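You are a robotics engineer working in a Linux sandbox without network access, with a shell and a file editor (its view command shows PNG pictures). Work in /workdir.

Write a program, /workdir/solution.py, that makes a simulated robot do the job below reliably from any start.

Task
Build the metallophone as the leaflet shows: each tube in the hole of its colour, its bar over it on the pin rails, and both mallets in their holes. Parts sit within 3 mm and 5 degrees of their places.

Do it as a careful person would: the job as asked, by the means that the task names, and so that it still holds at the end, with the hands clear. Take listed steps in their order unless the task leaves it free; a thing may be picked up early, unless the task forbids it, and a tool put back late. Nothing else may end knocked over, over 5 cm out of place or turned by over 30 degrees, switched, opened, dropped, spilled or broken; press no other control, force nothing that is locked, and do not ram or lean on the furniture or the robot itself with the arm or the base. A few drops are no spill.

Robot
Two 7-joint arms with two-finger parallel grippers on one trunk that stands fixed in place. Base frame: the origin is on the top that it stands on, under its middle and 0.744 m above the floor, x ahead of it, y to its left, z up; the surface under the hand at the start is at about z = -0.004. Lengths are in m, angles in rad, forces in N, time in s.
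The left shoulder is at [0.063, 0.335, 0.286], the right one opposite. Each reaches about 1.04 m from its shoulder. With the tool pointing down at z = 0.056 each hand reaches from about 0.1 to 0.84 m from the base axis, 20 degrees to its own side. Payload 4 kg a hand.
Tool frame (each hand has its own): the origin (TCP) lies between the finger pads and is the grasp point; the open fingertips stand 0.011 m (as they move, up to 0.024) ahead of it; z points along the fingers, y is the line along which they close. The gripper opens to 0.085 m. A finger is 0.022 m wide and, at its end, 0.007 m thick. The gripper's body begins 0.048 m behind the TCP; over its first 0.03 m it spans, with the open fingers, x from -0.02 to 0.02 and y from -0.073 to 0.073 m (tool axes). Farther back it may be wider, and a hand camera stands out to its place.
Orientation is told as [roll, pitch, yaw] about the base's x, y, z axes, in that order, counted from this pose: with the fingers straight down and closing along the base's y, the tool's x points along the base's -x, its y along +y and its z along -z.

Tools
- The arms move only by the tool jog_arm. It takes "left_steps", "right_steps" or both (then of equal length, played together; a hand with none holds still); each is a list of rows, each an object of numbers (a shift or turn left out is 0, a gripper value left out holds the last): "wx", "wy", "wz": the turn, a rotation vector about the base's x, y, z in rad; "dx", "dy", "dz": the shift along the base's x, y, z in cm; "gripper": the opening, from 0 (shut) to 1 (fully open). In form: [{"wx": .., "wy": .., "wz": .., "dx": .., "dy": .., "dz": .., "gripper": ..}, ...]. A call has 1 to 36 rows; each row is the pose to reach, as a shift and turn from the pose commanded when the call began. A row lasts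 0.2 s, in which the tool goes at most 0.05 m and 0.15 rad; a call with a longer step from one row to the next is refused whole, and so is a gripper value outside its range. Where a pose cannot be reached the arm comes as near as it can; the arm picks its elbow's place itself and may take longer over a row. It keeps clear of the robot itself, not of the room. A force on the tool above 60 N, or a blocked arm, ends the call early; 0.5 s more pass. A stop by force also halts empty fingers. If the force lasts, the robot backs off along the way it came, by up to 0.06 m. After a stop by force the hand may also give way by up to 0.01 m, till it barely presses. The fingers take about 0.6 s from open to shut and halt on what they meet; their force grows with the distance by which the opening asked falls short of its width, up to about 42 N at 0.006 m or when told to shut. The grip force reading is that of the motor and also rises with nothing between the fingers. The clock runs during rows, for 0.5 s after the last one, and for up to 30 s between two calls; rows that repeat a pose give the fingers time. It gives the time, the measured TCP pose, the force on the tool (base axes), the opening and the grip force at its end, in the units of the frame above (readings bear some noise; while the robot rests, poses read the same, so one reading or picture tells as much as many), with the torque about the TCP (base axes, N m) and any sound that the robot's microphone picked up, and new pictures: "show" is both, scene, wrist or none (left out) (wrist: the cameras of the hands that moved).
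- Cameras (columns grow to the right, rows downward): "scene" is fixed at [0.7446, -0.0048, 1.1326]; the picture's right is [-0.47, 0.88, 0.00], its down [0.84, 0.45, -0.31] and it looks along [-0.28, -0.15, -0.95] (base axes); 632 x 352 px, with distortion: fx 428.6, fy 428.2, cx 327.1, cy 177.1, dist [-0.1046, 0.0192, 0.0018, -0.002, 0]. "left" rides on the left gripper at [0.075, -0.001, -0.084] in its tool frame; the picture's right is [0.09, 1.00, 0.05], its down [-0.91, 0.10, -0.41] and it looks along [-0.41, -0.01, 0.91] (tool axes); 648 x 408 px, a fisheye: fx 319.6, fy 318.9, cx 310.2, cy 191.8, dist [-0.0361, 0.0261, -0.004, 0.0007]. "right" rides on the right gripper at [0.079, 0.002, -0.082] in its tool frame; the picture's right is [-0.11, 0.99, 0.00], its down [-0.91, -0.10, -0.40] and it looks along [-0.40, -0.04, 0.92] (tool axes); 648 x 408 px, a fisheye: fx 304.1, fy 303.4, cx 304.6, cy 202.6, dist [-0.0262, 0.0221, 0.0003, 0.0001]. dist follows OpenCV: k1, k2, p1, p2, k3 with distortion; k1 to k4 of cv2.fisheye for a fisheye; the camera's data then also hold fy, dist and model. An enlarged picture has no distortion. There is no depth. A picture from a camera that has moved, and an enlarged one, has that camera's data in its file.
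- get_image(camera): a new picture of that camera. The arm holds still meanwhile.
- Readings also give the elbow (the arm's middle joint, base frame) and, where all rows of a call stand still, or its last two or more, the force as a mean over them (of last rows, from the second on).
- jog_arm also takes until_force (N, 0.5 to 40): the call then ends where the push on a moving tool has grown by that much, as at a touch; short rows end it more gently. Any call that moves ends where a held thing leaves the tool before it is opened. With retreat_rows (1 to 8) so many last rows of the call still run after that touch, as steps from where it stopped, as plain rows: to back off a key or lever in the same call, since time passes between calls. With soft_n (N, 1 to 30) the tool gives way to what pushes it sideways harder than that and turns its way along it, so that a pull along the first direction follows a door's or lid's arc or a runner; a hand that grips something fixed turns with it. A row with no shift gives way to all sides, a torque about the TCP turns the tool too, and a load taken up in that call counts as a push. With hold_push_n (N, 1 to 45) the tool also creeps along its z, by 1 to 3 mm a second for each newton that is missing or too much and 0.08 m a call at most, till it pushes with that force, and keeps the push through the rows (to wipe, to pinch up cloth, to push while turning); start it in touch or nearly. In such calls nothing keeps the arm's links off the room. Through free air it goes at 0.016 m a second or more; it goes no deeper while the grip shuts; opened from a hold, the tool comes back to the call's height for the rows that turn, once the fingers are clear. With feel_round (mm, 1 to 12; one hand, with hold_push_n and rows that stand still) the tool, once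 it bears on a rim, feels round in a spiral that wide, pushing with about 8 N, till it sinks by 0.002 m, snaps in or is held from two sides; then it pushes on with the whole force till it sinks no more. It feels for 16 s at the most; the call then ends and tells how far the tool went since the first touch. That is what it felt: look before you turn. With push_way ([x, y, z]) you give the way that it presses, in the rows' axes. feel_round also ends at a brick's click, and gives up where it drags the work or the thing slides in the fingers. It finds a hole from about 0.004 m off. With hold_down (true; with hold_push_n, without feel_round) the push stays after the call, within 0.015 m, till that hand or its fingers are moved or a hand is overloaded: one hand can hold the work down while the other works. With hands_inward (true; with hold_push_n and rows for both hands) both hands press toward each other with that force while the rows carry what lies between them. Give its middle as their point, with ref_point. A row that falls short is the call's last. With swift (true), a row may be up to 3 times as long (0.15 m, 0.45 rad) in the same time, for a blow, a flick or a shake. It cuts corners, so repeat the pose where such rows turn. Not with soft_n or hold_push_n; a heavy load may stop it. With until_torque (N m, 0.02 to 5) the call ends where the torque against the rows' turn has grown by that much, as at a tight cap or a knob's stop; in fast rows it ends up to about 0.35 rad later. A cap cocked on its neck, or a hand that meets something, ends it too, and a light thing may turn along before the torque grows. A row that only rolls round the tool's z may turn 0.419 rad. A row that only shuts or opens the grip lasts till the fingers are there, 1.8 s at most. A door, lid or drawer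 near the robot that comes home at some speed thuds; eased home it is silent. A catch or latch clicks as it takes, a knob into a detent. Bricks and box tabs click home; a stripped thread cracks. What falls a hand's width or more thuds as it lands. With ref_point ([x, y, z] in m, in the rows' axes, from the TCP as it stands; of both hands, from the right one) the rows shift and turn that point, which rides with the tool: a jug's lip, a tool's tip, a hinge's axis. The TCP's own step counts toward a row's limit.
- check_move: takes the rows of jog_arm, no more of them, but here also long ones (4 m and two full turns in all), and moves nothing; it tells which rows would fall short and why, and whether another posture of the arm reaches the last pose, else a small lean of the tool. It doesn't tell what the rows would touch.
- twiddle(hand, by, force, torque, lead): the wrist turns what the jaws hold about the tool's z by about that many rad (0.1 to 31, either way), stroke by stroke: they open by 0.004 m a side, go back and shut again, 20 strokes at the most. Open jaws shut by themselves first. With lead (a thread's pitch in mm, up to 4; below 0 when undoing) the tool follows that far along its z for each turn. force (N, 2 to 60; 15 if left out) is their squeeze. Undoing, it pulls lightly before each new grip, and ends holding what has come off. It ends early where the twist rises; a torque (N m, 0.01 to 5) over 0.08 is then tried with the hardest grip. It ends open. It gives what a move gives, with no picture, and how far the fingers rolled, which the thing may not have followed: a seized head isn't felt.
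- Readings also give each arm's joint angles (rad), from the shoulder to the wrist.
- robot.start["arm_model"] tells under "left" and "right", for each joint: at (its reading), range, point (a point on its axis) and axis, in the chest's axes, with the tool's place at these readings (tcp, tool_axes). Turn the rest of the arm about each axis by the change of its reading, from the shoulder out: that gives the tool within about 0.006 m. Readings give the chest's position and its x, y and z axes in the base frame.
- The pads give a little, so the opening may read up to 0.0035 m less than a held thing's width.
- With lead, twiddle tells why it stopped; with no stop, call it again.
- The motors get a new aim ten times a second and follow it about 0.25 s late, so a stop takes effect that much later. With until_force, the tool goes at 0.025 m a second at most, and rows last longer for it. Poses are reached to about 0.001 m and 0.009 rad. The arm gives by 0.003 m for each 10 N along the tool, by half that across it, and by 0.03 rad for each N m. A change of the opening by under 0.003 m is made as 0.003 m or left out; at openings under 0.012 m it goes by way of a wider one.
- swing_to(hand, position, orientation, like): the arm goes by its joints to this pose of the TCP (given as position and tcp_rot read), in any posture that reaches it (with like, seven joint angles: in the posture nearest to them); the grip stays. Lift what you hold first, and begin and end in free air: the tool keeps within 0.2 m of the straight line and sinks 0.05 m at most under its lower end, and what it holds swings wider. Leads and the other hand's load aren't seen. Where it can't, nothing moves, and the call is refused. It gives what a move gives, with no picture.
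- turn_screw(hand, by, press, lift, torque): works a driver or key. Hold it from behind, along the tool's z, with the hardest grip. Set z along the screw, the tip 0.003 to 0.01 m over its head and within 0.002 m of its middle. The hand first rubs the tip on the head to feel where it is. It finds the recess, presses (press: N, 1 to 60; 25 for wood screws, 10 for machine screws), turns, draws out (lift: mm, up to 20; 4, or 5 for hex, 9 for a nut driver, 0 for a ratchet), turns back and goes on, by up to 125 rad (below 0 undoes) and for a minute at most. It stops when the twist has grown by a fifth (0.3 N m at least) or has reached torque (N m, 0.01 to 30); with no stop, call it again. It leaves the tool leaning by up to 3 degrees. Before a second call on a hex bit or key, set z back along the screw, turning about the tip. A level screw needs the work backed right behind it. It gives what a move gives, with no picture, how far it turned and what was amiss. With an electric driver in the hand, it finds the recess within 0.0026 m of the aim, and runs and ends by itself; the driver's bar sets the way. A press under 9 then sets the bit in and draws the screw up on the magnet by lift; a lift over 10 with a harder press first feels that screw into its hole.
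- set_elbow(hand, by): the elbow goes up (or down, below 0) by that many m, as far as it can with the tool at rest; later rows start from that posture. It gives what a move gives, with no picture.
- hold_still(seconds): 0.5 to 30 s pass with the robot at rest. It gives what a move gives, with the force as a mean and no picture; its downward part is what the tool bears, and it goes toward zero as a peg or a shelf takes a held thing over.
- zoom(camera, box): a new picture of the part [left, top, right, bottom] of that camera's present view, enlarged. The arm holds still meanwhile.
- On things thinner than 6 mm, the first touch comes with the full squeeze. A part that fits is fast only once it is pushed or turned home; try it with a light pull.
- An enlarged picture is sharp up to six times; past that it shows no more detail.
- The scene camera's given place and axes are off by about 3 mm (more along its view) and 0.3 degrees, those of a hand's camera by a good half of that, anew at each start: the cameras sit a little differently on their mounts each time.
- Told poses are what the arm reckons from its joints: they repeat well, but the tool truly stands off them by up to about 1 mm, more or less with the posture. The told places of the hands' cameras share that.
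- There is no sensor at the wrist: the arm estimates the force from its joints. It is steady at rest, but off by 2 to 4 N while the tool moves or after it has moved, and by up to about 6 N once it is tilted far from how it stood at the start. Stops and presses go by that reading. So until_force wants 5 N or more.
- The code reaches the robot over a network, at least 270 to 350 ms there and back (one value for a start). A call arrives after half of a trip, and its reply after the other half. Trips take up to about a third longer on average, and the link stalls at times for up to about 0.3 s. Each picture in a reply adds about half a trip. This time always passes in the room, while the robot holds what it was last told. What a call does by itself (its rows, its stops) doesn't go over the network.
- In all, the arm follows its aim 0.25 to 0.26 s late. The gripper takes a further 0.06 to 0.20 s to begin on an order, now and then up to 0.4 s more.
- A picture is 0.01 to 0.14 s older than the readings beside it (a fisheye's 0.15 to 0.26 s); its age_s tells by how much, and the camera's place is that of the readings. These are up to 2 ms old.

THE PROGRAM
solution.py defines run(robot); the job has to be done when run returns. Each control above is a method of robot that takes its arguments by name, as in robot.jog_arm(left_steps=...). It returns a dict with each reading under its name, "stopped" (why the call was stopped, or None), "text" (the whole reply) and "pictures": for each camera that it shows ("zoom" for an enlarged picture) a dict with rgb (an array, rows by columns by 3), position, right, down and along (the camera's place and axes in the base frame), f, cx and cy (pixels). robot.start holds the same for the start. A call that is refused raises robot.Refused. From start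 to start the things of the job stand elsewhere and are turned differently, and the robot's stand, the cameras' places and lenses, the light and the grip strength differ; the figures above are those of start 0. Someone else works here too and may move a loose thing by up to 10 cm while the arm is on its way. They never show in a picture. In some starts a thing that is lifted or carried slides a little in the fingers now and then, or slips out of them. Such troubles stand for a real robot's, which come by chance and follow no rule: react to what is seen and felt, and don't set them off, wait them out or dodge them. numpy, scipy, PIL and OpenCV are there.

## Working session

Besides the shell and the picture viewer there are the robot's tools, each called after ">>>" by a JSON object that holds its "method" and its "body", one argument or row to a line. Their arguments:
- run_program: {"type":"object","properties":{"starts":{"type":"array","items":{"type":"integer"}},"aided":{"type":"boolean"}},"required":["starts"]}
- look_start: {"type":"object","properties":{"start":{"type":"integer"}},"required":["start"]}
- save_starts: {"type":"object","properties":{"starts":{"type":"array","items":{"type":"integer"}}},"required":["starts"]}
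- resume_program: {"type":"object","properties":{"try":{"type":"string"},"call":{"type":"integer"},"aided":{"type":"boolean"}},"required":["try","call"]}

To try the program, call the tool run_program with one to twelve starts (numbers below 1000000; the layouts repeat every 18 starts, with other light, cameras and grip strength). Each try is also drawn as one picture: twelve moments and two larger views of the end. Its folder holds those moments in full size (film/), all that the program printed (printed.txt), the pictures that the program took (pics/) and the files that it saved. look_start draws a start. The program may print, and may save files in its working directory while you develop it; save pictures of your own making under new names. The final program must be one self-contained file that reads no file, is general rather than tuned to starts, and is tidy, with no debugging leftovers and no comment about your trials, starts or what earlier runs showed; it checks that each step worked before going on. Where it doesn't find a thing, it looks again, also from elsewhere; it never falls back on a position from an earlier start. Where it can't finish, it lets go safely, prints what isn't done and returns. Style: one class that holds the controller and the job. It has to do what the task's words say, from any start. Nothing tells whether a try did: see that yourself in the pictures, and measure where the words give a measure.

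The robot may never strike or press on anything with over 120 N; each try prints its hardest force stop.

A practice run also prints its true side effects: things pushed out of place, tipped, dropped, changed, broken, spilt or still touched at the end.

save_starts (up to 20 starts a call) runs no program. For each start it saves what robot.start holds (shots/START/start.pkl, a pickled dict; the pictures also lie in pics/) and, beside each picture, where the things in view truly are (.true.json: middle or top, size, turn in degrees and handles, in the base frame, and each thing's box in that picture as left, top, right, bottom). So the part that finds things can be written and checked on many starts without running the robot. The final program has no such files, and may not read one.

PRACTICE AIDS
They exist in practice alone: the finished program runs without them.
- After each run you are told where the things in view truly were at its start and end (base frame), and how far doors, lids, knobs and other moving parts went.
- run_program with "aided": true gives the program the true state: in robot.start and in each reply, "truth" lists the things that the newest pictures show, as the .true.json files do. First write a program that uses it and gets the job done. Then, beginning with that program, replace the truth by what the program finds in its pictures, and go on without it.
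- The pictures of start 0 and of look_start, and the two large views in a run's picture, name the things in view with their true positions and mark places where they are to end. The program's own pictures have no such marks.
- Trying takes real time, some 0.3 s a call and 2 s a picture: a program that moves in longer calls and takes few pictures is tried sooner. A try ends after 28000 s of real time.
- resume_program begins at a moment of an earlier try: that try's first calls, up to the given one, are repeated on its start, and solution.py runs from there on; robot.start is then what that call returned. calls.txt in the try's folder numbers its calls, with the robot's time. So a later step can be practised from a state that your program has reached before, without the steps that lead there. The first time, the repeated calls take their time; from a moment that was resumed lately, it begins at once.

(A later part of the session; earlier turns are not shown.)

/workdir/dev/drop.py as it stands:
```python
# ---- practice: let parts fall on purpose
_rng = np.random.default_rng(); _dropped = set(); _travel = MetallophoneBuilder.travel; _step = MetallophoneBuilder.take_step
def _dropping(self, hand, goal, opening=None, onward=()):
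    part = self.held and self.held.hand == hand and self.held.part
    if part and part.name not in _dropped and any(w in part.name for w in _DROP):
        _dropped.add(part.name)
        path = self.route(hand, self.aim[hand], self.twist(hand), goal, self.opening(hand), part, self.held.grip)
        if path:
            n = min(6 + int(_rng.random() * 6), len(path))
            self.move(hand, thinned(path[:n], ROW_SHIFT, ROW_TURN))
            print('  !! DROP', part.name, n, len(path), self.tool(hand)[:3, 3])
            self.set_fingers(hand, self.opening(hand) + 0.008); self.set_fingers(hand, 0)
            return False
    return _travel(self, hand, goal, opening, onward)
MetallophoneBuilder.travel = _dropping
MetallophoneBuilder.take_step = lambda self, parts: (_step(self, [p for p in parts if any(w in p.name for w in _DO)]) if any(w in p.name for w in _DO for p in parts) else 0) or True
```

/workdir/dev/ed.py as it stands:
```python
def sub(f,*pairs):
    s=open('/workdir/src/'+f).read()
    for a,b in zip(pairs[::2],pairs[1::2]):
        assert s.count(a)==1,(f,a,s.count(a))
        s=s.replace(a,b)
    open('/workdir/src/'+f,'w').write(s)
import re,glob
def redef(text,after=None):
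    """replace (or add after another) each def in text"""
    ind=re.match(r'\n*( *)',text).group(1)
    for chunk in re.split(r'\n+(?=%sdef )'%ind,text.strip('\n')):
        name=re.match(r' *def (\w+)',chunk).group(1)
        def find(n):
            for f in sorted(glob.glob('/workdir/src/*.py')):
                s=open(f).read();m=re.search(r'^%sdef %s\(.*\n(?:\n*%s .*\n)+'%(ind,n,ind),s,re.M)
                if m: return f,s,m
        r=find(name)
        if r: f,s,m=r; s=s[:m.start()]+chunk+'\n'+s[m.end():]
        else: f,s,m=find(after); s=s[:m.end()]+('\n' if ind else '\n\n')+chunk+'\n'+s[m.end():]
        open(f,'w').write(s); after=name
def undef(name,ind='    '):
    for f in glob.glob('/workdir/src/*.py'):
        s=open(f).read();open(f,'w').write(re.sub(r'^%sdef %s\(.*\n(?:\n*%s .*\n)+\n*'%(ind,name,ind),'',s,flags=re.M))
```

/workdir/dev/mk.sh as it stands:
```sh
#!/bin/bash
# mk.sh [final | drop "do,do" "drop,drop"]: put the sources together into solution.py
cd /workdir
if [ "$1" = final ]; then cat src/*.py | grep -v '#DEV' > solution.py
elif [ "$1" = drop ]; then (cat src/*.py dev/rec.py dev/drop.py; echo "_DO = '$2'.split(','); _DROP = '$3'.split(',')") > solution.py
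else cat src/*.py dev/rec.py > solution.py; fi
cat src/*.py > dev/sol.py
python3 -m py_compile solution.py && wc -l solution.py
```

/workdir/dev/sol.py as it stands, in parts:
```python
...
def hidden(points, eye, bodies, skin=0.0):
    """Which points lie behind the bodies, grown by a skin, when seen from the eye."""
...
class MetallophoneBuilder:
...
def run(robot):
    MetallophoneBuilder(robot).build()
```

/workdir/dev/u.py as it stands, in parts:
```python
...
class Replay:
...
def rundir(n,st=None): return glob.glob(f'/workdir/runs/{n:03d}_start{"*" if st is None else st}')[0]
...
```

>>> {"method": "run_program", "body": {
  "starts": [100,101,102,103,104,105,106,107,110,111,112,114]
}}

```text
start 100: the program ran to its end; ended at 108 s after 66 calls; force stops 0; side effects: none; picture: runs/025_start100/film.png
truly, at the start (base frame, m): red resonator tube middle [0.14, -0.135, 0.039], turned 149.0 degrees; red tone bar middle [0.303, 0.262, 0.014], turned 57.0 degrees; orange resonator tube middle [0.448, -0.41, 0.035], turned 104.0 degrees; orange tone bar middle [0.76, -0.318, 0.014], turned 41.0 degrees; yellow resonator tube middle [0.595, -0.373, 0.031], turned 134.0 degrees; yellow tone bar middle [0.167, 0.136, 0.014], turned -124.0 degrees; green resonator tube middle [0.561, -0.422, 0.029], turned 143.0 degrees; green tone bar middle [0.72, -0.363, 0.014], turned 47.0 degrees; teal resonator tube middle [0.632, -0.266, 0.026], turned 163.0 degrees; teal tone bar middle [0.253, 0.219, 0.014], turned -139.0 degrees; blue resonator tube middle [0.078, 0.087, 0.023], turned 112.0 degrees; blue tone bar middle [0.807, -0.281, 0.014], turned 34.0 degrees; purple resonator tube middle [0.087, -0.03, 0.02], turned 146.0 degrees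; purple tone bar middle [0.212, 0.18, 0.014], turned 48.0 degrees; pink resonator tube middle [0.197, 0.027, 0.019], turned 116.0 degrees; pink tone bar middle [0.856, -0.238, 0.014], turned -152.0 degrees
truly, at the end (base frame, m): red resonator tube middle [0.14, -0.135, 0.039], turned 149.0 degrees; red tone bar middle [0.303, 0.262, 0.014], turned 57.0 degrees; orange resonator tube middle [0.448, -0.41, 0.035], turned 104.0 degrees; orange tone bar middle [0.76, -0.318, 0.014], turned 41.0 degrees; yellow resonator tube middle [0.595, -0.373, 0.031], turned 134.0 degrees; yellow tone bar middle [0.167, 0.136, 0.014], turned -124.0 degrees; green resonator tube middle [0.561, -0.422, 0.029], turned 143.0 degrees; green tone bar middle [0.72, -0.363, 0.014], turned 47.0 degrees; teal resonator tube middle [0.632, -0.266, 0.026], turned 163.0 degrees; teal tone bar middle [0.253, 0.219, 0.014], turned -139.0 degrees; blue resonator tube middle [0.078, 0.087, 0.023], turned 112.0 degrees; blue tone bar middle [0.807, -0.281, 0.014], turned 34.0 degrees; purple resonator tube middle [0.087, -0.03, 0.02], turned 146.0 degrees; purple tone bar middle [0.212, 0.18, 0.014], turned 48.0 degrees; pink resonator tube middle [0.197, 0.027, 0.019], turned 116.0 degrees; pink tone bar middle [0.856, -0.238, 0.014], turned -152.0 degrees

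start 101: the program ran to its end; ended at 120 s after 67 calls; force stops 0; side effects: none; picture: runs/025_start101/film.png
truly, at the start (base frame, m): red resonator tube middle [0.403, -0.381, 0.038], turned 93.0 degrees; red tone bar middle [0.531, -0.258, 0.009], turned 0.0 degrees; orange resonator tube middle [0.407, -0.332, 0.033], turned 90.0 degrees; orange tone bar middle [0.547, 0.394, 0.009], turned -167.0 degrees; yellow resonator tube middle [0.169, 0.289, 0.029], turned 94.0 degrees; yellow tone bar middle [0.362, 0.4, 0.009], turned -179.0 degrees; green resonator tube middle [0.194, 0.475, 0.027], turned 130.0 degrees; green tone bar middle [0.417, 0.396, 0.009], turned -178.0 degrees; teal resonator tube middle [0.257, 0.277, 0.024], turned 104.0 degrees; teal tone bar middle [0.586, -0.251, 0.009], turned 180.0 degrees; blue resonator tube middle [0.377, -0.213, 0.02], turned 114.0 degrees; blue tone bar middle [0.649, -0.236, 0.009], turned -164.0 degrees; purple resonator tube middle [0.246, 0.365, 0.017], turned 96.0 degrees; purple tone bar middle [0.481, 0.4, 0.009], turned 177.0 degrees; pink resonator tube middle [0.362, -0.259, 0.016], turned 78.0 degrees; pink tone bar middle [0.467, -0.274, 0.009], turned -2.0 degrees
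truly, at the end (base frame, m): red resonator tube middle [0.403, -0.381, 0.038], turned 93.0 degrees; red tone bar middle [0.531, -0.258, 0.009], turned 0.0 degrees; orange resonator tube middle [0.407, -0.332, 0.033], turned 90.0 degrees; orange tone bar middle [0.547, 0.394, 0.009], turned -167.0 degrees; yellow resonator tube middle [0.169, 0.289, 0.029], turned 94.0 degrees; yellow tone bar middle [0.362, 0.4, 0.009], turned -179.0 degrees; green resonator tube middle [0.194, 0.475, 0.027], turned 130.0 degrees; green tone bar middle [0.417, 0.396, 0.009], turned -178.0 degrees; teal resonator tube middle [0.257, 0.277, 0.024], turned 104.0 degrees; teal tone bar middle [0.586, -0.251, 0.009], turned 180.0 degrees; blue resonator tube middle [0.377, -0.213, 0.02], turned 114.0 degrees; blue tone bar middle [0.649, -0.236, 0.009], turned -164.0 degrees; purple resonator tube middle [0.246, 0.365, 0.017], turned 96.0 degrees; purple tone bar middle [0.481, 0.4, 0.009], turned 177.0 degrees; pink resonator tube middle [0.362, -0.259, 0.016], turned 78.0 degrees; pink tone bar middle [0.467, -0.274, 0.009], turned -2.0 degrees

start 102: the program ran to its end; ended at 110 s after 67 calls; force stops 0; side effects: none; picture: runs/025_start102/film.png
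truly, at the start (base frame, m): red resonator tube middle [0.096, 0.008, 0.034], turned 151.0 degrees; red tone bar middle [0.211, 0.054, 0.009], turned -126.0 degrees; orange resonator tube middle [0.174, -0.117, 0.03], turned 124.0 degrees; orange tone bar middle [0.719, -0.329, 0.009], turned 60.0 degrees; yellow resonator tube middle [0.113, -0.123, 0.026], turned 162.0 degrees; yellow tone bar middle [0.294, 0.199, 0.009], turned -131.0 degrees; green resonator tube middle [0.224, -0.173, 0.024], turned 142.0 degrees; green tone bar middle [0.747, -0.283, 0.009], turned 67.0 degrees; teal resonator tube middle [0.467, -0.367, 0.021], turned 128.0 degrees; teal tone bar middle [0.776, -0.238, 0.009], turned 63.0 degrees; blue resonator tube middle [0.496, -0.435, 0.018], turned 150.0 degrees; blue tone bar middle [0.687, -0.384, 0.009], turned -112.0 degrees; purple resonator tube middle [0.593, -0.37, 0.015], turned 89.0 degrees; purple tone bar middle [0.238, 0.102, 0.009], turned 52.0 degrees; pink resonator tube middle [0.58, -0.475, 0.014], turned 107.0 degrees; pink tone bar middle [0.265, 0.154, 0.009], turned 50.0 degrees
truly, at the end (base frame, m): red resonator tube middle [0.096, 0.008, 0.034], turned 151.0 degrees; red tone bar middle [0.211, 0.054, 0.009], turned -126.0 degrees; orange resonator tube middle [0.174, -0.117, 0.03], turned 124.0 degrees; orange tone bar middle [0.719, -0.329, 0.009], turned 60.0 degrees; yellow resonator tube middle [0.113, -0.123, 0.026], turned 162.0 degrees; yellow tone bar middle [0.294, 0.199, 0.009], turned -131.0 degrees; green resonator tube middle [0.224, -0.173, 0.024], turned 142.0 degrees; green tone bar middle [0.747, -0.283, 0.009], turned 67.0 degrees; teal resonator tube middle [0.467, -0.367, 0.021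], turned 128.0 degrees; teal tone bar middle [0.776, -0.238, 0.009], turned 63.0 degrees; blue resonator tube middle [0.496, -0.435, 0.018], turned 150.0 degrees; blue tone bar middle [0.687, -0.384, 0.009], turned -112.0 degrees; purple resonator tube middle [0.593, -0.37, 0.015], turned 89.0 degrees; purple tone bar middle [0.238, 0.102, 0.009], turned 52.0 degrees; pink resonator tube middle [0.58, -0.475, 0.014], turned 107.0 degrees; pink tone bar middle [0.265, 0.154, 0.009], turned 50.0 degrees

start 103: the program ran to its end; ended at 112 s after 68 calls; force stops 0; side effects: none; picture: runs/025_start103/film.png
truly, at the start (base frame, m): red resonator tube middle [0.649, -0.363, 0.036], turned 130.0 degrees; red tone bar middle [0.705, -0.473, 0.011], turned -145.0 degrees; orange resonator tube middle [0.24, 0.026, 0.031], turned 157.0 degrees; orange tone bar middle [0.266, 0.088, 0.011], turned 28.0 degrees; yellow resonator tube middle [0.523, -0.419, 0.028], turned 123.0 degrees; yellow tone bar middle [0.805, -0.41, 0.011], turned 28.0 degrees; green resonator tube middle [0.188, 0.185, 0.026], turned 103.0 degrees; green tone bar middle [0.393, 0.195, 0.011], turned -140.0 degrees; teal resonator tube middle [0.572, -0.512, 0.023], turned 175.0 degrees; teal tone bar middle [0.355, 0.159, 0.011], turned -136.0 degrees; blue resonator tube middle [0.158, 0.017, 0.02], turned 118.0 degrees; blue tone bar middle [0.757, -0.441, 0.011], turned -150.0 degrees; purple resonator tube middle [0.276, -0.049, 0.017], turned 123.0 degrees; purple tone bar middle [0.31, 0.123, 0.011], turned -137.0 degrees; pink resonator tube middle [0.587, -0.589, 0.016], turned 129.0 degrees; pink tone bar middle [0.658, -0.506, 0.011], turned 24.0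 degrees
truly, at the end (base frame, m): red resonator tube middle [0.649, -0.363, 0.036], turned 130.0 degrees; red tone bar middle [0.705, -0.473, 0.011], turned -145.0 degrees; orange resonator tube middle [0.24, 0.026, 0.031], turned 157.0 degrees; orange tone bar middle [0.266, 0.088, 0.011], turned 28.0 degrees; yellow resonator tube middle [0.523, -0.419, 0.028], turned 123.0 degrees; yellow tone bar middle [0.805, -0.41, 0.011], turned 28.0 degrees; green resonator tube middle [0.188, 0.185, 0.026], turned 103.0 degrees; green tone bar middle [0.393, 0.195, 0.011], turned -140.0 degrees; teal resonator tube middle [0.572, -0.512, 0.023], turned 175.0 degrees; teal tone bar middle [0.355, 0.159, 0.011], turned -136.0 degrees; blue resonator tube middle [0.158, 0.017, 0.02], turned 118.0 degrees; blue tone bar middle [0.757, -0.441, 0.011], turned -150.0 degrees; purple resonator tube middle [0.276, -0.049, 0.017], turned 123.0 degrees; purple tone bar middle [0.31, 0.123, 0.011], turned -137.0 degrees; pink resonator tube middle [0.587, -0.589, 0.016], turned 129.0 degrees; pink tone bar middle [0.658, -0.506, 0.011], turned 24.0 degrees

start 104: the program ran to its end; ended at 115 s after 68 calls; force stops 0; side effects: none; picture: runs/025_start104/film.png
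truly, at the start (base frame, m): red resonator tube middle [0.592, -0.381, 0.035], turned 130.0 degrees; red tone bar middle [0.728, -0.227, 0.009], turned 40.0 degrees; orange resonator tube middle [0.151, -0.057, 0.03], turned 134.0 degrees; orange tone bar middle [0.76, -0.189, 0.009], turned 36.0 degrees; yellow resonator tube middle [0.551, -0.36, 0.026], turned 116.0 degrees; yellow tone bar middle [0.256, 0.258, 0.009], turned 48.0 degrees; green resonator tube middle [0.185, -0.126, 0.024], turned 145.0 degrees; green tone bar middle [0.155, 0.135, 0.009], turned 55.0 degrees; teal resonator tube middle [0.093, 0.053, 0.021], turned 126.0 degrees; teal tone bar middle [0.805, -0.152, 0.009], turned -142.0 degrees; blue resonator tube middle [0.806, -0.358, 0.018], turned 96.0 degrees; blue tone bar middle [0.194, 0.181, 0.009], turned 52.0 degrees; purple resonator tube middle [0.682, -0.387, 0.015], turned 170.0 degrees; purple tone bar middle [0.226, 0.223, 0.009], turned 53.0 degrees; pink resonator tube middle [0.021, 0.081, 0.014], turned 123.0 degrees; pink tone bar middle [0.686, -0.269, 0.009], turned 31.0 degrees
truly, at the end (base frame, m): red resonator tube middle [0.592, -0.381, 0.035], turned 130.0 degrees; red tone bar middle [0.728, -0.227, 0.009], turned 40.0 degrees; orange resonator tube middle [0.151, -0.057, 0.03], turned 134.0 degrees; orange tone bar middle [0.76, -0.189, 0.009], turned 36.0 degrees; yellow resonator tube middle [0.551, -0.36, 0.026], turned 116.0 degrees; yellow tone bar middle [0.256, 0.258, 0.009], turned 48.0 degrees; green resonator tube middle [0.185, -0.126, 0.024], turned 145.0 degrees; green tone bar middle [0.155, 0.135, 0.009], turned 55.0 degrees; teal resonator tube middle [0.093, 0.053, 0.021], turned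 126.0 degrees; teal tone bar middle [0.805, -0.152, 0.009], turned -142.0 degrees; blue resonator tube middle [0.806, -0.358, 0.018], turned 96.0 degrees; blue tone bar middle [0.194, 0.181, 0.009], turned 52.0 degrees; purple resonator tube middle [0.682, -0.387, 0.015], turned 170.0 degrees; purple tone bar middle [0.226, 0.223, 0.009], turned 53.0 degrees; pink resonator tube middle [0.021, 0.081, 0.014], turned 123.0 degrees; pink tone bar middle [0.686, -0.269, 0.009], turned 31.0 degrees

start 105: the program ran to its end; ended at 117 s after 66 calls; force stops 0; side effects: none; picture: runs/025_start105/film.png
truly, at the start (base frame, m): red resonator tube middle [0.098, -0.131, 0.04], turned 140.0 degrees; red tone bar middle [0.753, -0.245, 0.014], turned 57.0 degrees; orange resonator tube middle [0.545, -0.355, 0.036], turned 108.0 degrees; orange tone bar middle [0.817, -0.163, 0.014], turned -121.0 degrees; yellow resonator tube middle [0.715, -0.354, 0.032], turned 132.0 degrees; yellow tone bar middle [0.17, 0.087, 0.014], turned 51.0 degrees; green resonator tube middle [0.143, 0.013, 0.03], turned 118.0 degrees; green tone bar middle [0.284, 0.207, 0.014], turned -136.0 degrees; teal resonator tube middle [0.206, -0.016, 0.027], turned 149.0 degrees; teal tone bar middle [0.792, -0.201, 0.014], turned 58.0 degrees; blue resonator tube middle [0.626, -0.385, 0.024], turned 163.0 degrees; blue tone bar middle [0.205, 0.129, 0.014], turned 43.0 degrees; purple resonator tube middle [0.221, -0.162, 0.02], turned 152.0 degrees; purple tone bar middle [0.249, 0.168, 0.014], turned -138.0 degrees; pink resonator tube middle [0.69, -0.492, 0.019], turned 116.0 degrees; pink tone bar middle [0.716, -0.289, 0.014], turned 68.0 degrees
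truly, at the end (base frame, m): red resonator tube middle [0.098, -0.131, 0.04], turned 140.0 degrees; red tone bar middle [0.753, -0.245, 0.014], turned 57.0 degrees; orange resonator tube middle [0.545, -0.355, 0.036], turned 108.0 degrees; orange tone bar middle [0.817, -0.163, 0.014], turned -121.0 degrees; yellow resonator tube middle [0.715, -0.354, 0.032], turned 132.0 degrees; yellow tone bar middle [0.17, 0.087, 0.014], turned 51.0 degrees; green resonator tube middle [0.143, 0.013, 0.03], turned 118.0 degrees; green tone bar middle [0.284, 0.207, 0.014], turned -136.0 degrees; teal resonator tube middle [0.206, -0.016, 0.027], turned 149.0 degrees; teal tone bar middle [0.792, -0.201, 0.014], turned 58.0 degrees; blue resonator tube middle [0.626, -0.385, 0.024], turned 163.0 degrees; blue tone bar middle [0.205, 0.129, 0.014], turned 43.0 degrees; purple resonator tube middle [0.221, -0.162, 0.02], turned 152.0 degrees; purple tone bar middle [0.249, 0.168, 0.014], turned -138.0 degrees; pink resonator tube middle [0.69, -0.492, 0.019], turned 116.0 degrees; pink tone bar middle [0.716, -0.289, 0.014], turned 68.0 degrees

start 106: the program ran to its end; ended at 108 s after 65 calls; force stops 0; side effects: none; picture: runs/025_start106/film.png
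truly, at the start (base frame, m): red resonator tube middle [0.122, -0.021, 0.038], turned 115.0 degrees; red tone bar middle [0.408, 0.206, 0.013], turned -148.0 degrees; orange resonator tube middle [0.127, 0.101, 0.034], turned 131.0 degrees; orange tone bar middle [0.685, -0.422, 0.013], turned 10.0 degrees; yellow resonator tube middle [0.418, -0.391, 0.03], turned 117.0 degrees; yellow tone bar middle [0.304, 0.152, 0.013], turned -148.0 degrees; green resonator tube middle [0.168, -0.072, 0.028], turned 87.0 degrees; green tone bar middle [0.247, 0.123, 0.013], turned 28.0 degrees; teal resonator tube middle [0.443, -0.481, 0.025], turned 139.0 degrees; teal tone bar middle [0.626, -0.434, 0.013], turned -173.0 degrees; blue resonator tube middle [0.118, 0.154, 0.022], turned 110.0 degrees; blue tone bar middle [0.356, 0.183, 0.013], turned 34.0 degrees; purple resonator tube middle [0.611, -0.571, 0.019], turned 98.0 degrees; purple tone bar middle [0.745, -0.405, 0.013], turned -160.0 degrees; pink resonator tube middle [0.52, -0.485, 0.018], turned 129.0 degrees; pink tone bar middle [0.575, -0.447, 0.013], turned 16.0 degrees
truly, at the end (base frame, m): red resonator tube middle [0.122, -0.021, 0.038], turned 115.0 degrees; red tone bar middle [0.408, 0.206, 0.013], turned -148.0 degrees; orange resonator tube middle [0.127, 0.101, 0.034], turned 131.0 degrees; orange tone bar middle [0.685, -0.422, 0.013], turned 10.0 degrees; yellow resonator tube middle [0.418, -0.391, 0.03], turned 117.0 degrees; yellow tone bar middle [0.304, 0.152, 0.013], turned -148.0 degrees; green resonator tube middle [0.168, -0.072, 0.028], turned 87.0 degrees; green tone bar middle [0.247, 0.123, 0.013], turned 28.0 degrees; teal resonator tube middle [0.443, -0.481, 0.025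], turned 139.0 degrees; teal tone bar middle [0.626, -0.434, 0.013], turned -173.0 degrees; blue resonator tube middle [0.118, 0.154, 0.022], turned 110.0 degrees; blue tone bar middle [0.356, 0.183, 0.013], turned 34.0 degrees; purple resonator tube middle [0.611, -0.571, 0.019], turned 98.0 degrees; purple tone bar middle [0.745, -0.405, 0.013], turned -160.0 degrees; pink resonator tube middle [0.52, -0.485, 0.018], turned 129.0 degrees; pink tone bar middle [0.575, -0.447, 0.013], turned 16.0 degrees

start 107: the program ran to its end; ended at 117 s after 66 calls; force stops 0; side effects: none; picture: runs/025_start107/film.png
truly, at the start (base frame, m): red resonator tube middle [0.796, -0.375, 0.033], turned 147.0 degrees; red tone bar middle [0.315, 0.228, 0.011], turned 65.0 degrees; orange resonator tube middle [0.7, -0.36, 0.029], turned 167.0 degrees; orange tone bar middle [0.772, -0.229, 0.011], turned 39.0 degrees; yellow resonator tube middle [0.191, 0.038, 0.025], turned 128.0 degrees; yellow tone bar middle [0.251, 0.078, 0.011], turned 56.0 degrees; green resonator tube middle [0.361, 0.05, 0.023], turned 150.0 degrees; green tone bar middle [0.269, 0.123, 0.011], turned -120.0 degrees; teal resonator tube middle [0.2, -0.099, 0.021], turned 138.0 degrees; teal tone bar middle [0.815, -0.202, 0.011], turned -135.0 degrees; blue resonator tube middle [0.66, -0.293, 0.018], turned 136.0 degrees; blue tone bar middle [0.861, -0.171, 0.011], turned -142.0 degrees; purple resonator tube middle [0.76, -0.423, 0.015], turned 161.0 degrees; purple tone bar middle [0.292, 0.177, 0.011], turned 61.0 degrees; pink resonator tube middle [0.13, -0.033, 0.014], turned 142.0 degrees; pink tone bar middle [0.722, -0.268, 0.011], turned -136.0 degrees
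truly, at the end (base frame, m): red resonator tube middle [0.796, -0.375, 0.033], turned 147.0 degrees; red tone bar middle [0.315, 0.228, 0.011], turned 65.0 degrees; orange resonator tube middle [0.7, -0.36, 0.029], turned 167.0 degrees; orange tone bar middle [0.772, -0.229, 0.011], turned 39.0 degrees; yellow resonator tube middle [0.191, 0.038, 0.025], turned 128.0 degrees; yellow tone bar middle [0.251, 0.078, 0.011], turned 56.0 degrees; green resonator tube middle [0.361, 0.05, 0.023], turned 150.0 degrees; green tone bar middle [0.269, 0.123, 0.011], turned -120.0 degrees; teal resonator tube middle [0.2, -0.099, 0.021], turned 138.0 degrees; teal tone bar middle [0.815, -0.202, 0.011], turned -135.0 degrees; blue resonator tube middle [0.66, -0.293, 0.018], turned 136.0 degrees; blue tone bar middle [0.861, -0.171, 0.011], turned -142.0 degrees; purple resonator tube middle [0.76, -0.423, 0.015], turned 161.0 degrees; purple tone bar middle [0.292, 0.177, 0.011], turned 61.0 degrees; pink resonator tube middle [0.13, -0.033, 0.014], turned 142.0 degrees; pink tone bar middle [0.722, -0.268, 0.011], turned -136.0 degrees

start 110: the program ran to its end; ended at 110 s after 65 calls; force stops 0; side effects: none; picture: runs/025_start110/film.png
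truly, at the start (base frame, m): red resonator tube middle [0.33, -0.065, 0.037], turned 74.0 degrees; red tone bar middle [0.562, -0.075, 0.011], turned -2.0 degrees; orange resonator tube middle [0.27, 0.593, 0.032], turned 92.0 degrees; orange tone bar middle [0.512, 0.661, 0.011], turned 177.0 degrees; yellow resonator tube middle [0.328, -0.128, 0.028], turned 51.0 degrees; yellow tone bar middle [0.507, -0.068, 0.011], turned -10.0 degrees; green resonator tube middle [0.135, 0.625, 0.026], turned 133.0 degrees; green tone bar middle [0.345, 0.605, 0.011], turned 15.0 degrees; teal resonator tube middle [0.179, 0.424, 0.023], turned 65.0 degrees; teal tone bar middle [0.456, 0.642, 0.011], turned 4.0 degrees; blue resonator tube middle [0.311, 0.012, 0.02], turned 64.0 degrees; blue tone bar middle [0.627, -0.082, 0.011], turned 2.0 degrees; purple resonator tube middle [0.189, 0.524, 0.017], turned 110.0 degrees; purple tone bar middle [0.394, 0.622, 0.011], turned -172.0 degrees; pink resonator tube middle [0.359, -0.195, 0.016], turned 71.0 degrees; pink tone bar middle [0.445, -0.058, 0.011], turned -174.0 degrees
truly, at the end (base frame, m): red resonator tube middle [0.33, -0.065, 0.037], turned 74.0 degrees; red tone bar middle [0.562, -0.075, 0.011], turned -2.0 degrees; orange resonator tube middle [0.27, 0.593, 0.032], turned 92.0 degrees; orange tone bar middle [0.512, 0.661, 0.011], turned 177.0 degrees; yellow resonator tube middle [0.328, -0.128, 0.028], turned 51.0 degrees; yellow tone bar middle [0.507, -0.068, 0.011], turned -10.0 degrees; green resonator tube middle [0.135, 0.625, 0.026], turned 133.0 degrees; green tone bar middle [0.345, 0.605, 0.011], turned 15.0 degrees; teal resonator tube middle [0.179, 0.424, 0.023], turned 65.0 degrees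; teal tone bar middle [0.456, 0.642, 0.011], turned 4.0 degrees; blue resonator tube middle [0.311, 0.012, 0.02], turned 64.0 degrees; blue tone bar middle [0.627, -0.082, 0.011], turned 2.0 degrees; purple resonator tube middle [0.189, 0.524, 0.017], turned 110.0 degrees; purple tone bar middle [0.394, 0.622, 0.011], turned -172.0 degrees; pink resonator tube middle [0.359, -0.195, 0.016], turned 71.0 degrees; pink tone bar middle [0.445, -0.058, 0.011], turned -174.0 degrees

start 111: the program ran to its end; ended at 122 s after 67 calls; force stops 0; side effects: none; picture: runs/025_start111/film.png
truly, at the start (base frame, m): red resonator tube middle [0.25, 0.364, 0.033], turned 80.0 degrees; red tone bar middle [0.603, 0.461, 0.008], turned -47.0 degrees; orange resonator tube middle [0.338, -0.091, 0.029], turned 50.0 degrees; orange tone bar middle [0.464, -0.163, 0.008], turned -8.0 degrees; yellow resonator tube middle [0.34, -0.248, 0.025], turned 93.0 degrees; yellow tone bar middle [0.481, 0.563, 0.008], turned -34.0 degrees; green resonator tube middle [0.312, -0.129, 0.023], turned 115.0 degrees; green tone bar middle [0.522, 0.529, 0.008], turned -28.0 degrees; teal resonator tube middle [0.342, -0.182, 0.02], turned 84.0 degrees; teal tone bar middle [0.574, -0.173, 0.008], turned 179.0 degrees; blue resonator tube middle [0.312, 0.354, 0.017], turned 89.0 degrees; blue tone bar middle [0.517, -0.163, 0.008], turned 171.0 degrees; purple resonator tube middle [0.368, 0.489, 0.014], turned 93.0 degrees; purple tone bar middle [0.559, 0.494, 0.008], turned -34.0 degrees; pink resonator tube middle [0.275, 0.539, 0.013], turned 76.0 degrees; pink tone bar middle [0.415, -0.16, 0.008], turned -14.0 degrees
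truly, at the end (base frame, m): red resonator tube middle [0.25, 0.364, 0.033], turned 80.0 degrees; red tone bar middle [0.603, 0.461, 0.008], turned -47.0 degrees; orange resonator tube middle [0.338, -0.091, 0.029], turned 50.0 degrees; orange tone bar middle [0.464, -0.163, 0.008], turned -8.0 degrees; yellow resonator tube middle [0.34, -0.248, 0.025], turned 93.0 degrees; yellow tone bar middle [0.481, 0.563, 0.008], turned -34.0 degrees; green resonator tube middle [0.312, -0.129, 0.023], turned 115.0 degrees; green tone bar middle [0.522, 0.529, 0.008], turned -28.0 degrees; teal resonator tube middle [0.342, -0.182, 0.02], turned 84.0 degrees; teal tone bar middle [0.574, -0.173, 0.008], turned 179.0 degrees; blue resonator tube middle [0.312, 0.354, 0.017], turned 89.0 degrees; blue tone bar middle [0.517, -0.163, 0.008], turned 171.0 degrees; purple resonator tube middle [0.368, 0.489, 0.014], turned 93.0 degrees; purple tone bar middle [0.559, 0.494, 0.008], turned -34.0 degrees; pink resonator tube middle [0.275, 0.539, 0.013], turned 76.0 degrees; pink tone bar middle [0.415, -0.16, 0.008], turned -14.0 degrees

start 112: the program ran to its end; ended at 106 s after 65 calls; force stops 0; side effects: none; picture: runs/025_start112/film.png
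truly, at the start (base frame, m): red resonator tube middle [0.424, -0.472, 0.037], turned 101.0 degrees; red tone bar middle [0.615, -0.406, 0.009], turned 29.0 degrees; orange resonator tube middle [0.148, -0.063, 0.033], turned 167.0 degrees; orange tone bar middle [0.231, 0.108, 0.009], turned -149.0 degrees; yellow resonator tube middle [0.108, 0.201, 0.028], turned 145.0 degrees; yellow tone bar middle [0.665, -0.376, 0.009], turned -151.0 degrees; green resonator tube middle [0.185, -0.027, 0.026], turned 124.0 degrees; green tone bar middle [0.568, -0.438, 0.009], turned -151.0 degrees; teal resonator tube middle [0.61, -0.538, 0.023], turned 93.0 degrees; teal tone bar middle [0.373, 0.214, 0.009], turned 52.0 degrees; blue resonator tube middle [0.36, -0.313, 0.02], turned 74.0 degrees; blue tone bar middle [0.278, 0.147, 0.009], turned -150.0 degrees; purple resonator tube middle [0.115, 0.011, 0.017], turned 133.0 degrees; purple tone bar middle [0.329, 0.173, 0.009], turned 39.0 degrees; pink resonator tube middle [0.528, -0.535, 0.016], turned 111.0 degrees; pink tone bar middle [0.716, -0.338, 0.009], turned -156.0 degrees
truly, at the end (base frame, m): red resonator tube middle [0.424, -0.472, 0.037], turned 101.0 degrees; red tone bar middle [0.615, -0.406, 0.009], turned 29.0 degrees; orange resonator tube middle [0.148, -0.063, 0.033], turned 167.0 degrees; orange tone bar middle [0.231, 0.108, 0.009], turned -149.0 degrees; yellow resonator tube middle [0.108, 0.201, 0.028], turned 145.0 degrees; yellow tone bar middle [0.665, -0.376, 0.009], turned -151.0 degrees; green resonator tube middle [0.185, -0.027, 0.026], turned 124.0 degrees; green tone bar middle [0.568, -0.438, 0.009], turned -151.0 degrees; teal resonator tube middle [0.61, -0.538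, 0.023], turned 93.0 degrees; teal tone bar middle [0.373, 0.214, 0.009], turned 52.0 degrees; blue resonator tube middle [0.36, -0.313, 0.02], turned 74.0 degrees; blue tone bar middle [0.278, 0.147, 0.009], turned -150.0 degrees; purple resonator tube middle [0.115, 0.011, 0.017], turned 133.0 degrees; purple tone bar middle [0.329, 0.173, 0.009], turned 39.0 degrees; pink resonator tube middle [0.528, -0.535, 0.016], turned 111.0 degrees; pink tone bar middle [0.716, -0.338, 0.009], turned -156.0 degrees

start 114: the program ran to its end; ended at 110 s after 66 calls; force stops 0; side effects: none; picture: runs/025_start114/film.png
truly, at the start (base frame, m): red resonator tube middle [0.59, -0.447, 0.03], turned 176.0 degrees; red tone bar middle [0.221, 0.108, 0.006], turned -139.0 degrees; orange resonator tube middle [0.698, -0.487, 0.026], turned 138.0 degrees; orange tone bar middle [0.336, 0.216, 0.006], turned -144.0 degrees; yellow resonator tube middle [0.085, 0.03, 0.022], turned -180.0 degrees; yellow tone bar middle [0.719, -0.337, 0.006], turned -164.0 degrees; green resonator tube middle [0.485, -0.383, 0.02], turned 135.0 degrees; green tone bar middle [0.815, -0.289, 0.006], turned 25.0 degrees; teal resonator tube middle [0.121, -0.058, 0.017], turned 132.0 degrees; teal tone bar middle [0.302, 0.181, 0.006], turned -141.0 degrees; blue resonator tube middle [0.073, 0.147, 0.014], turned 154.0 degrees; blue tone bar middle [0.767, -0.313, 0.006], turned -158.0 degrees; purple resonator tube middle [0.643, -0.262, 0.011], turned 150.0 degrees; purple tone bar middle [0.262, 0.142, 0.006], turned 32.0 degrees; pink resonator tube middle [0.215, -0.016, 0.01], turned 140.0 degrees; pink tone bar middle [0.672, -0.368, 0.006], turned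 -167.0 degrees
truly, at the end (base frame, m): red resonator tube middle [0.59, -0.447, 0.03], turned 176.0 degrees; red tone bar middle [0.221, 0.108, 0.006], turned -139.0 degrees; orange resonator tube middle [0.698, -0.487, 0.026], turned 138.0 degrees; orange tone bar middle [0.336, 0.216, 0.006], turned -144.0 degrees; yellow resonator tube middle [0.085, 0.03, 0.022], turned -180.0 degrees; yellow tone bar middle [0.719, -0.337, 0.006], turned -164.0 degrees; green resonator tube middle [0.485, -0.383, 0.02], turned 135.0 degrees; green tone bar middle [0.815, -0.289, 0.006], turned 25.0 degrees; teal resonator tube middle [0.121, -0.058, 0.017], turned 132.0 degrees; teal tone bar middle [0.302, 0.181, 0.006], turned -141.0 degrees; blue resonator tube middle [0.073, 0.147, 0.014], turned 154.0 degrees; blue tone bar middle [0.767, -0.313, 0.006], turned -158.0 degrees; purple resonator tube middle [0.643, -0.262, 0.011], turned 150.0 degrees; purple tone bar middle [0.262, 0.142, 0.006], turned 32.0 degrees; pink resonator tube middle [0.215, -0.016, 0.01], turned 140.0 degrees; pink tone bar middle [0.672, -0.368, 0.006], turned -167.0 degrees
```

```bash
cd /workdir/runs; grep -v '^ *$' 025_start100/printed.txt | tail -12 | cut -c1-170; grep -h Error 025_*/printed.txt | sort | uniq -c
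```

```text
                                                                                             ~~~~~~~~~~~^^^^^^^^^^^^
  File "solution.py", line 645, in paint_shows
    return ~hidden(shape.paint, eye, own, -0.0002) | (clearance(shape.paint, 0, own) < -0.004)
                                                      ~~~~~~~~~^^^^^^^^^^^^^^^^^^^^^
  File "solution.py", line 157, in clearance
    corners = carry(pose, np.vstack([one.points for one in solids]))
                          ~~~~~~~~~^^^^^^^^^^^^^^^^^^^^^^^^^^^^^^^^
    return _nx.concatenate(arrs, 0, dtype=dtype, casting=casting)
           ~~~~~~~~~~~~~~~^^^^^^^^^^^^^^^^^^^^^^^^^^^^^^^^^^^^^^^
ValueError: need at least one array to concatenate
real 160 cpu 32 calls 67
     12 ValueError: need at least one array to concatenate
```

```bash
cd /workdir/dev; python3 - <<'E'
from ed import *
redef('''
def paint_shows(shape, eye):
    """Which painted points an eye in the shape's frame sees. Those deep inside tell of a colour on all sides."""
    inside = [(shape.paint @ one.planes[:, :3].T + one.planes[:, 3]).max(1) < -0.004 for one in shape.solids]
    return np.any([~hidden(shape.paint, eye, [(shape.solids, np.eye(4))], -0.0002), *inside], 0)
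''')
E
./mk.sh; grep -n -A22 'class Replay' u.py
```

```text
1955 solution.py
41:class Replay:
42-    class Refused(Exception): pass
43-    def __init__(s,run):
44-        s.dir=run; s.log=pickle.load(open(run+'/log.pkl','rb')); s.at=0
45-        fs=sorted([f for f in glob.glob(run+'/pics/*.png') if '/000_' not in f],key=lambda f:int(f.split('/')[-1].split('_')[0]))
46-        s.files={}; k=0
47-        for i,e in enumerate(s.log):
48-            if i and isinstance(e[2],dict):
49-                for c in e[2]['pictures']: s.files[i,c]=fs[k]; k+=1
50-        for c in s.log[0][2]['pictures']: s.files[0,c]=f'{run}/pics/000_{c}.png'
51-        s.start=s.reply(0)
52-    def reply(s,i):
53-        r=dict(s.log[i][2]); r['pictures']={c:dict(p,rgb=cv2.imread(s.files[i,c])[:,:,::-1].copy()) for c,p in r['pictures'].items()}
54-        return r
55-    def __getattr__(s,name):
56-        def call(**kw):
57-            s.at+=1
58-            if s.at>=len(s.log): raise Done('end of log')
59-            if s.log[s.at][0]!=name: raise Done(f'diverged at {s.at}: {name} vs {s.log[s.at][0]}')
60-            if isinstance(s.log[s.at][2],str): raise s.Refused(s.log[s.at][2])
61-            return s.reply(s.at)
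62-        return call
63-SURVEYS={int(d.split('start')[-1]):d for d in glob.glob('/workdir/runs/00[56]_*')}
```

```bash
cd /workdir/dev; cat > smoke.py <<'E'
# smoke.py RUN START [old]: replay a recorded try through the present code
from ov import *
import sol,io,contextlib
MetallophoneBuilder.show=MetallophoneBuilder.keep=MetallophoneBuilder.note=lambda*a:0
if len(sys.argv)>3: sol.PARTS_A_STEP=(8,2,8,2)
r=Replay(rundir(int(sys.argv[1]),int(sys.argv[2])));s=io.StringIO()
try:
    with contextlib.redirect_stdout(s): sol.run(r)
except Done as e: print(e)
print(r.at,len(r.log),s.getvalue().split('\n')[-2])
E
python3 smoke.py 23 72 old & python3 smoke.py 23 81 old; wait
```

```text
589 590 The metallophone is built.
613 614 The metallophone is built.
```

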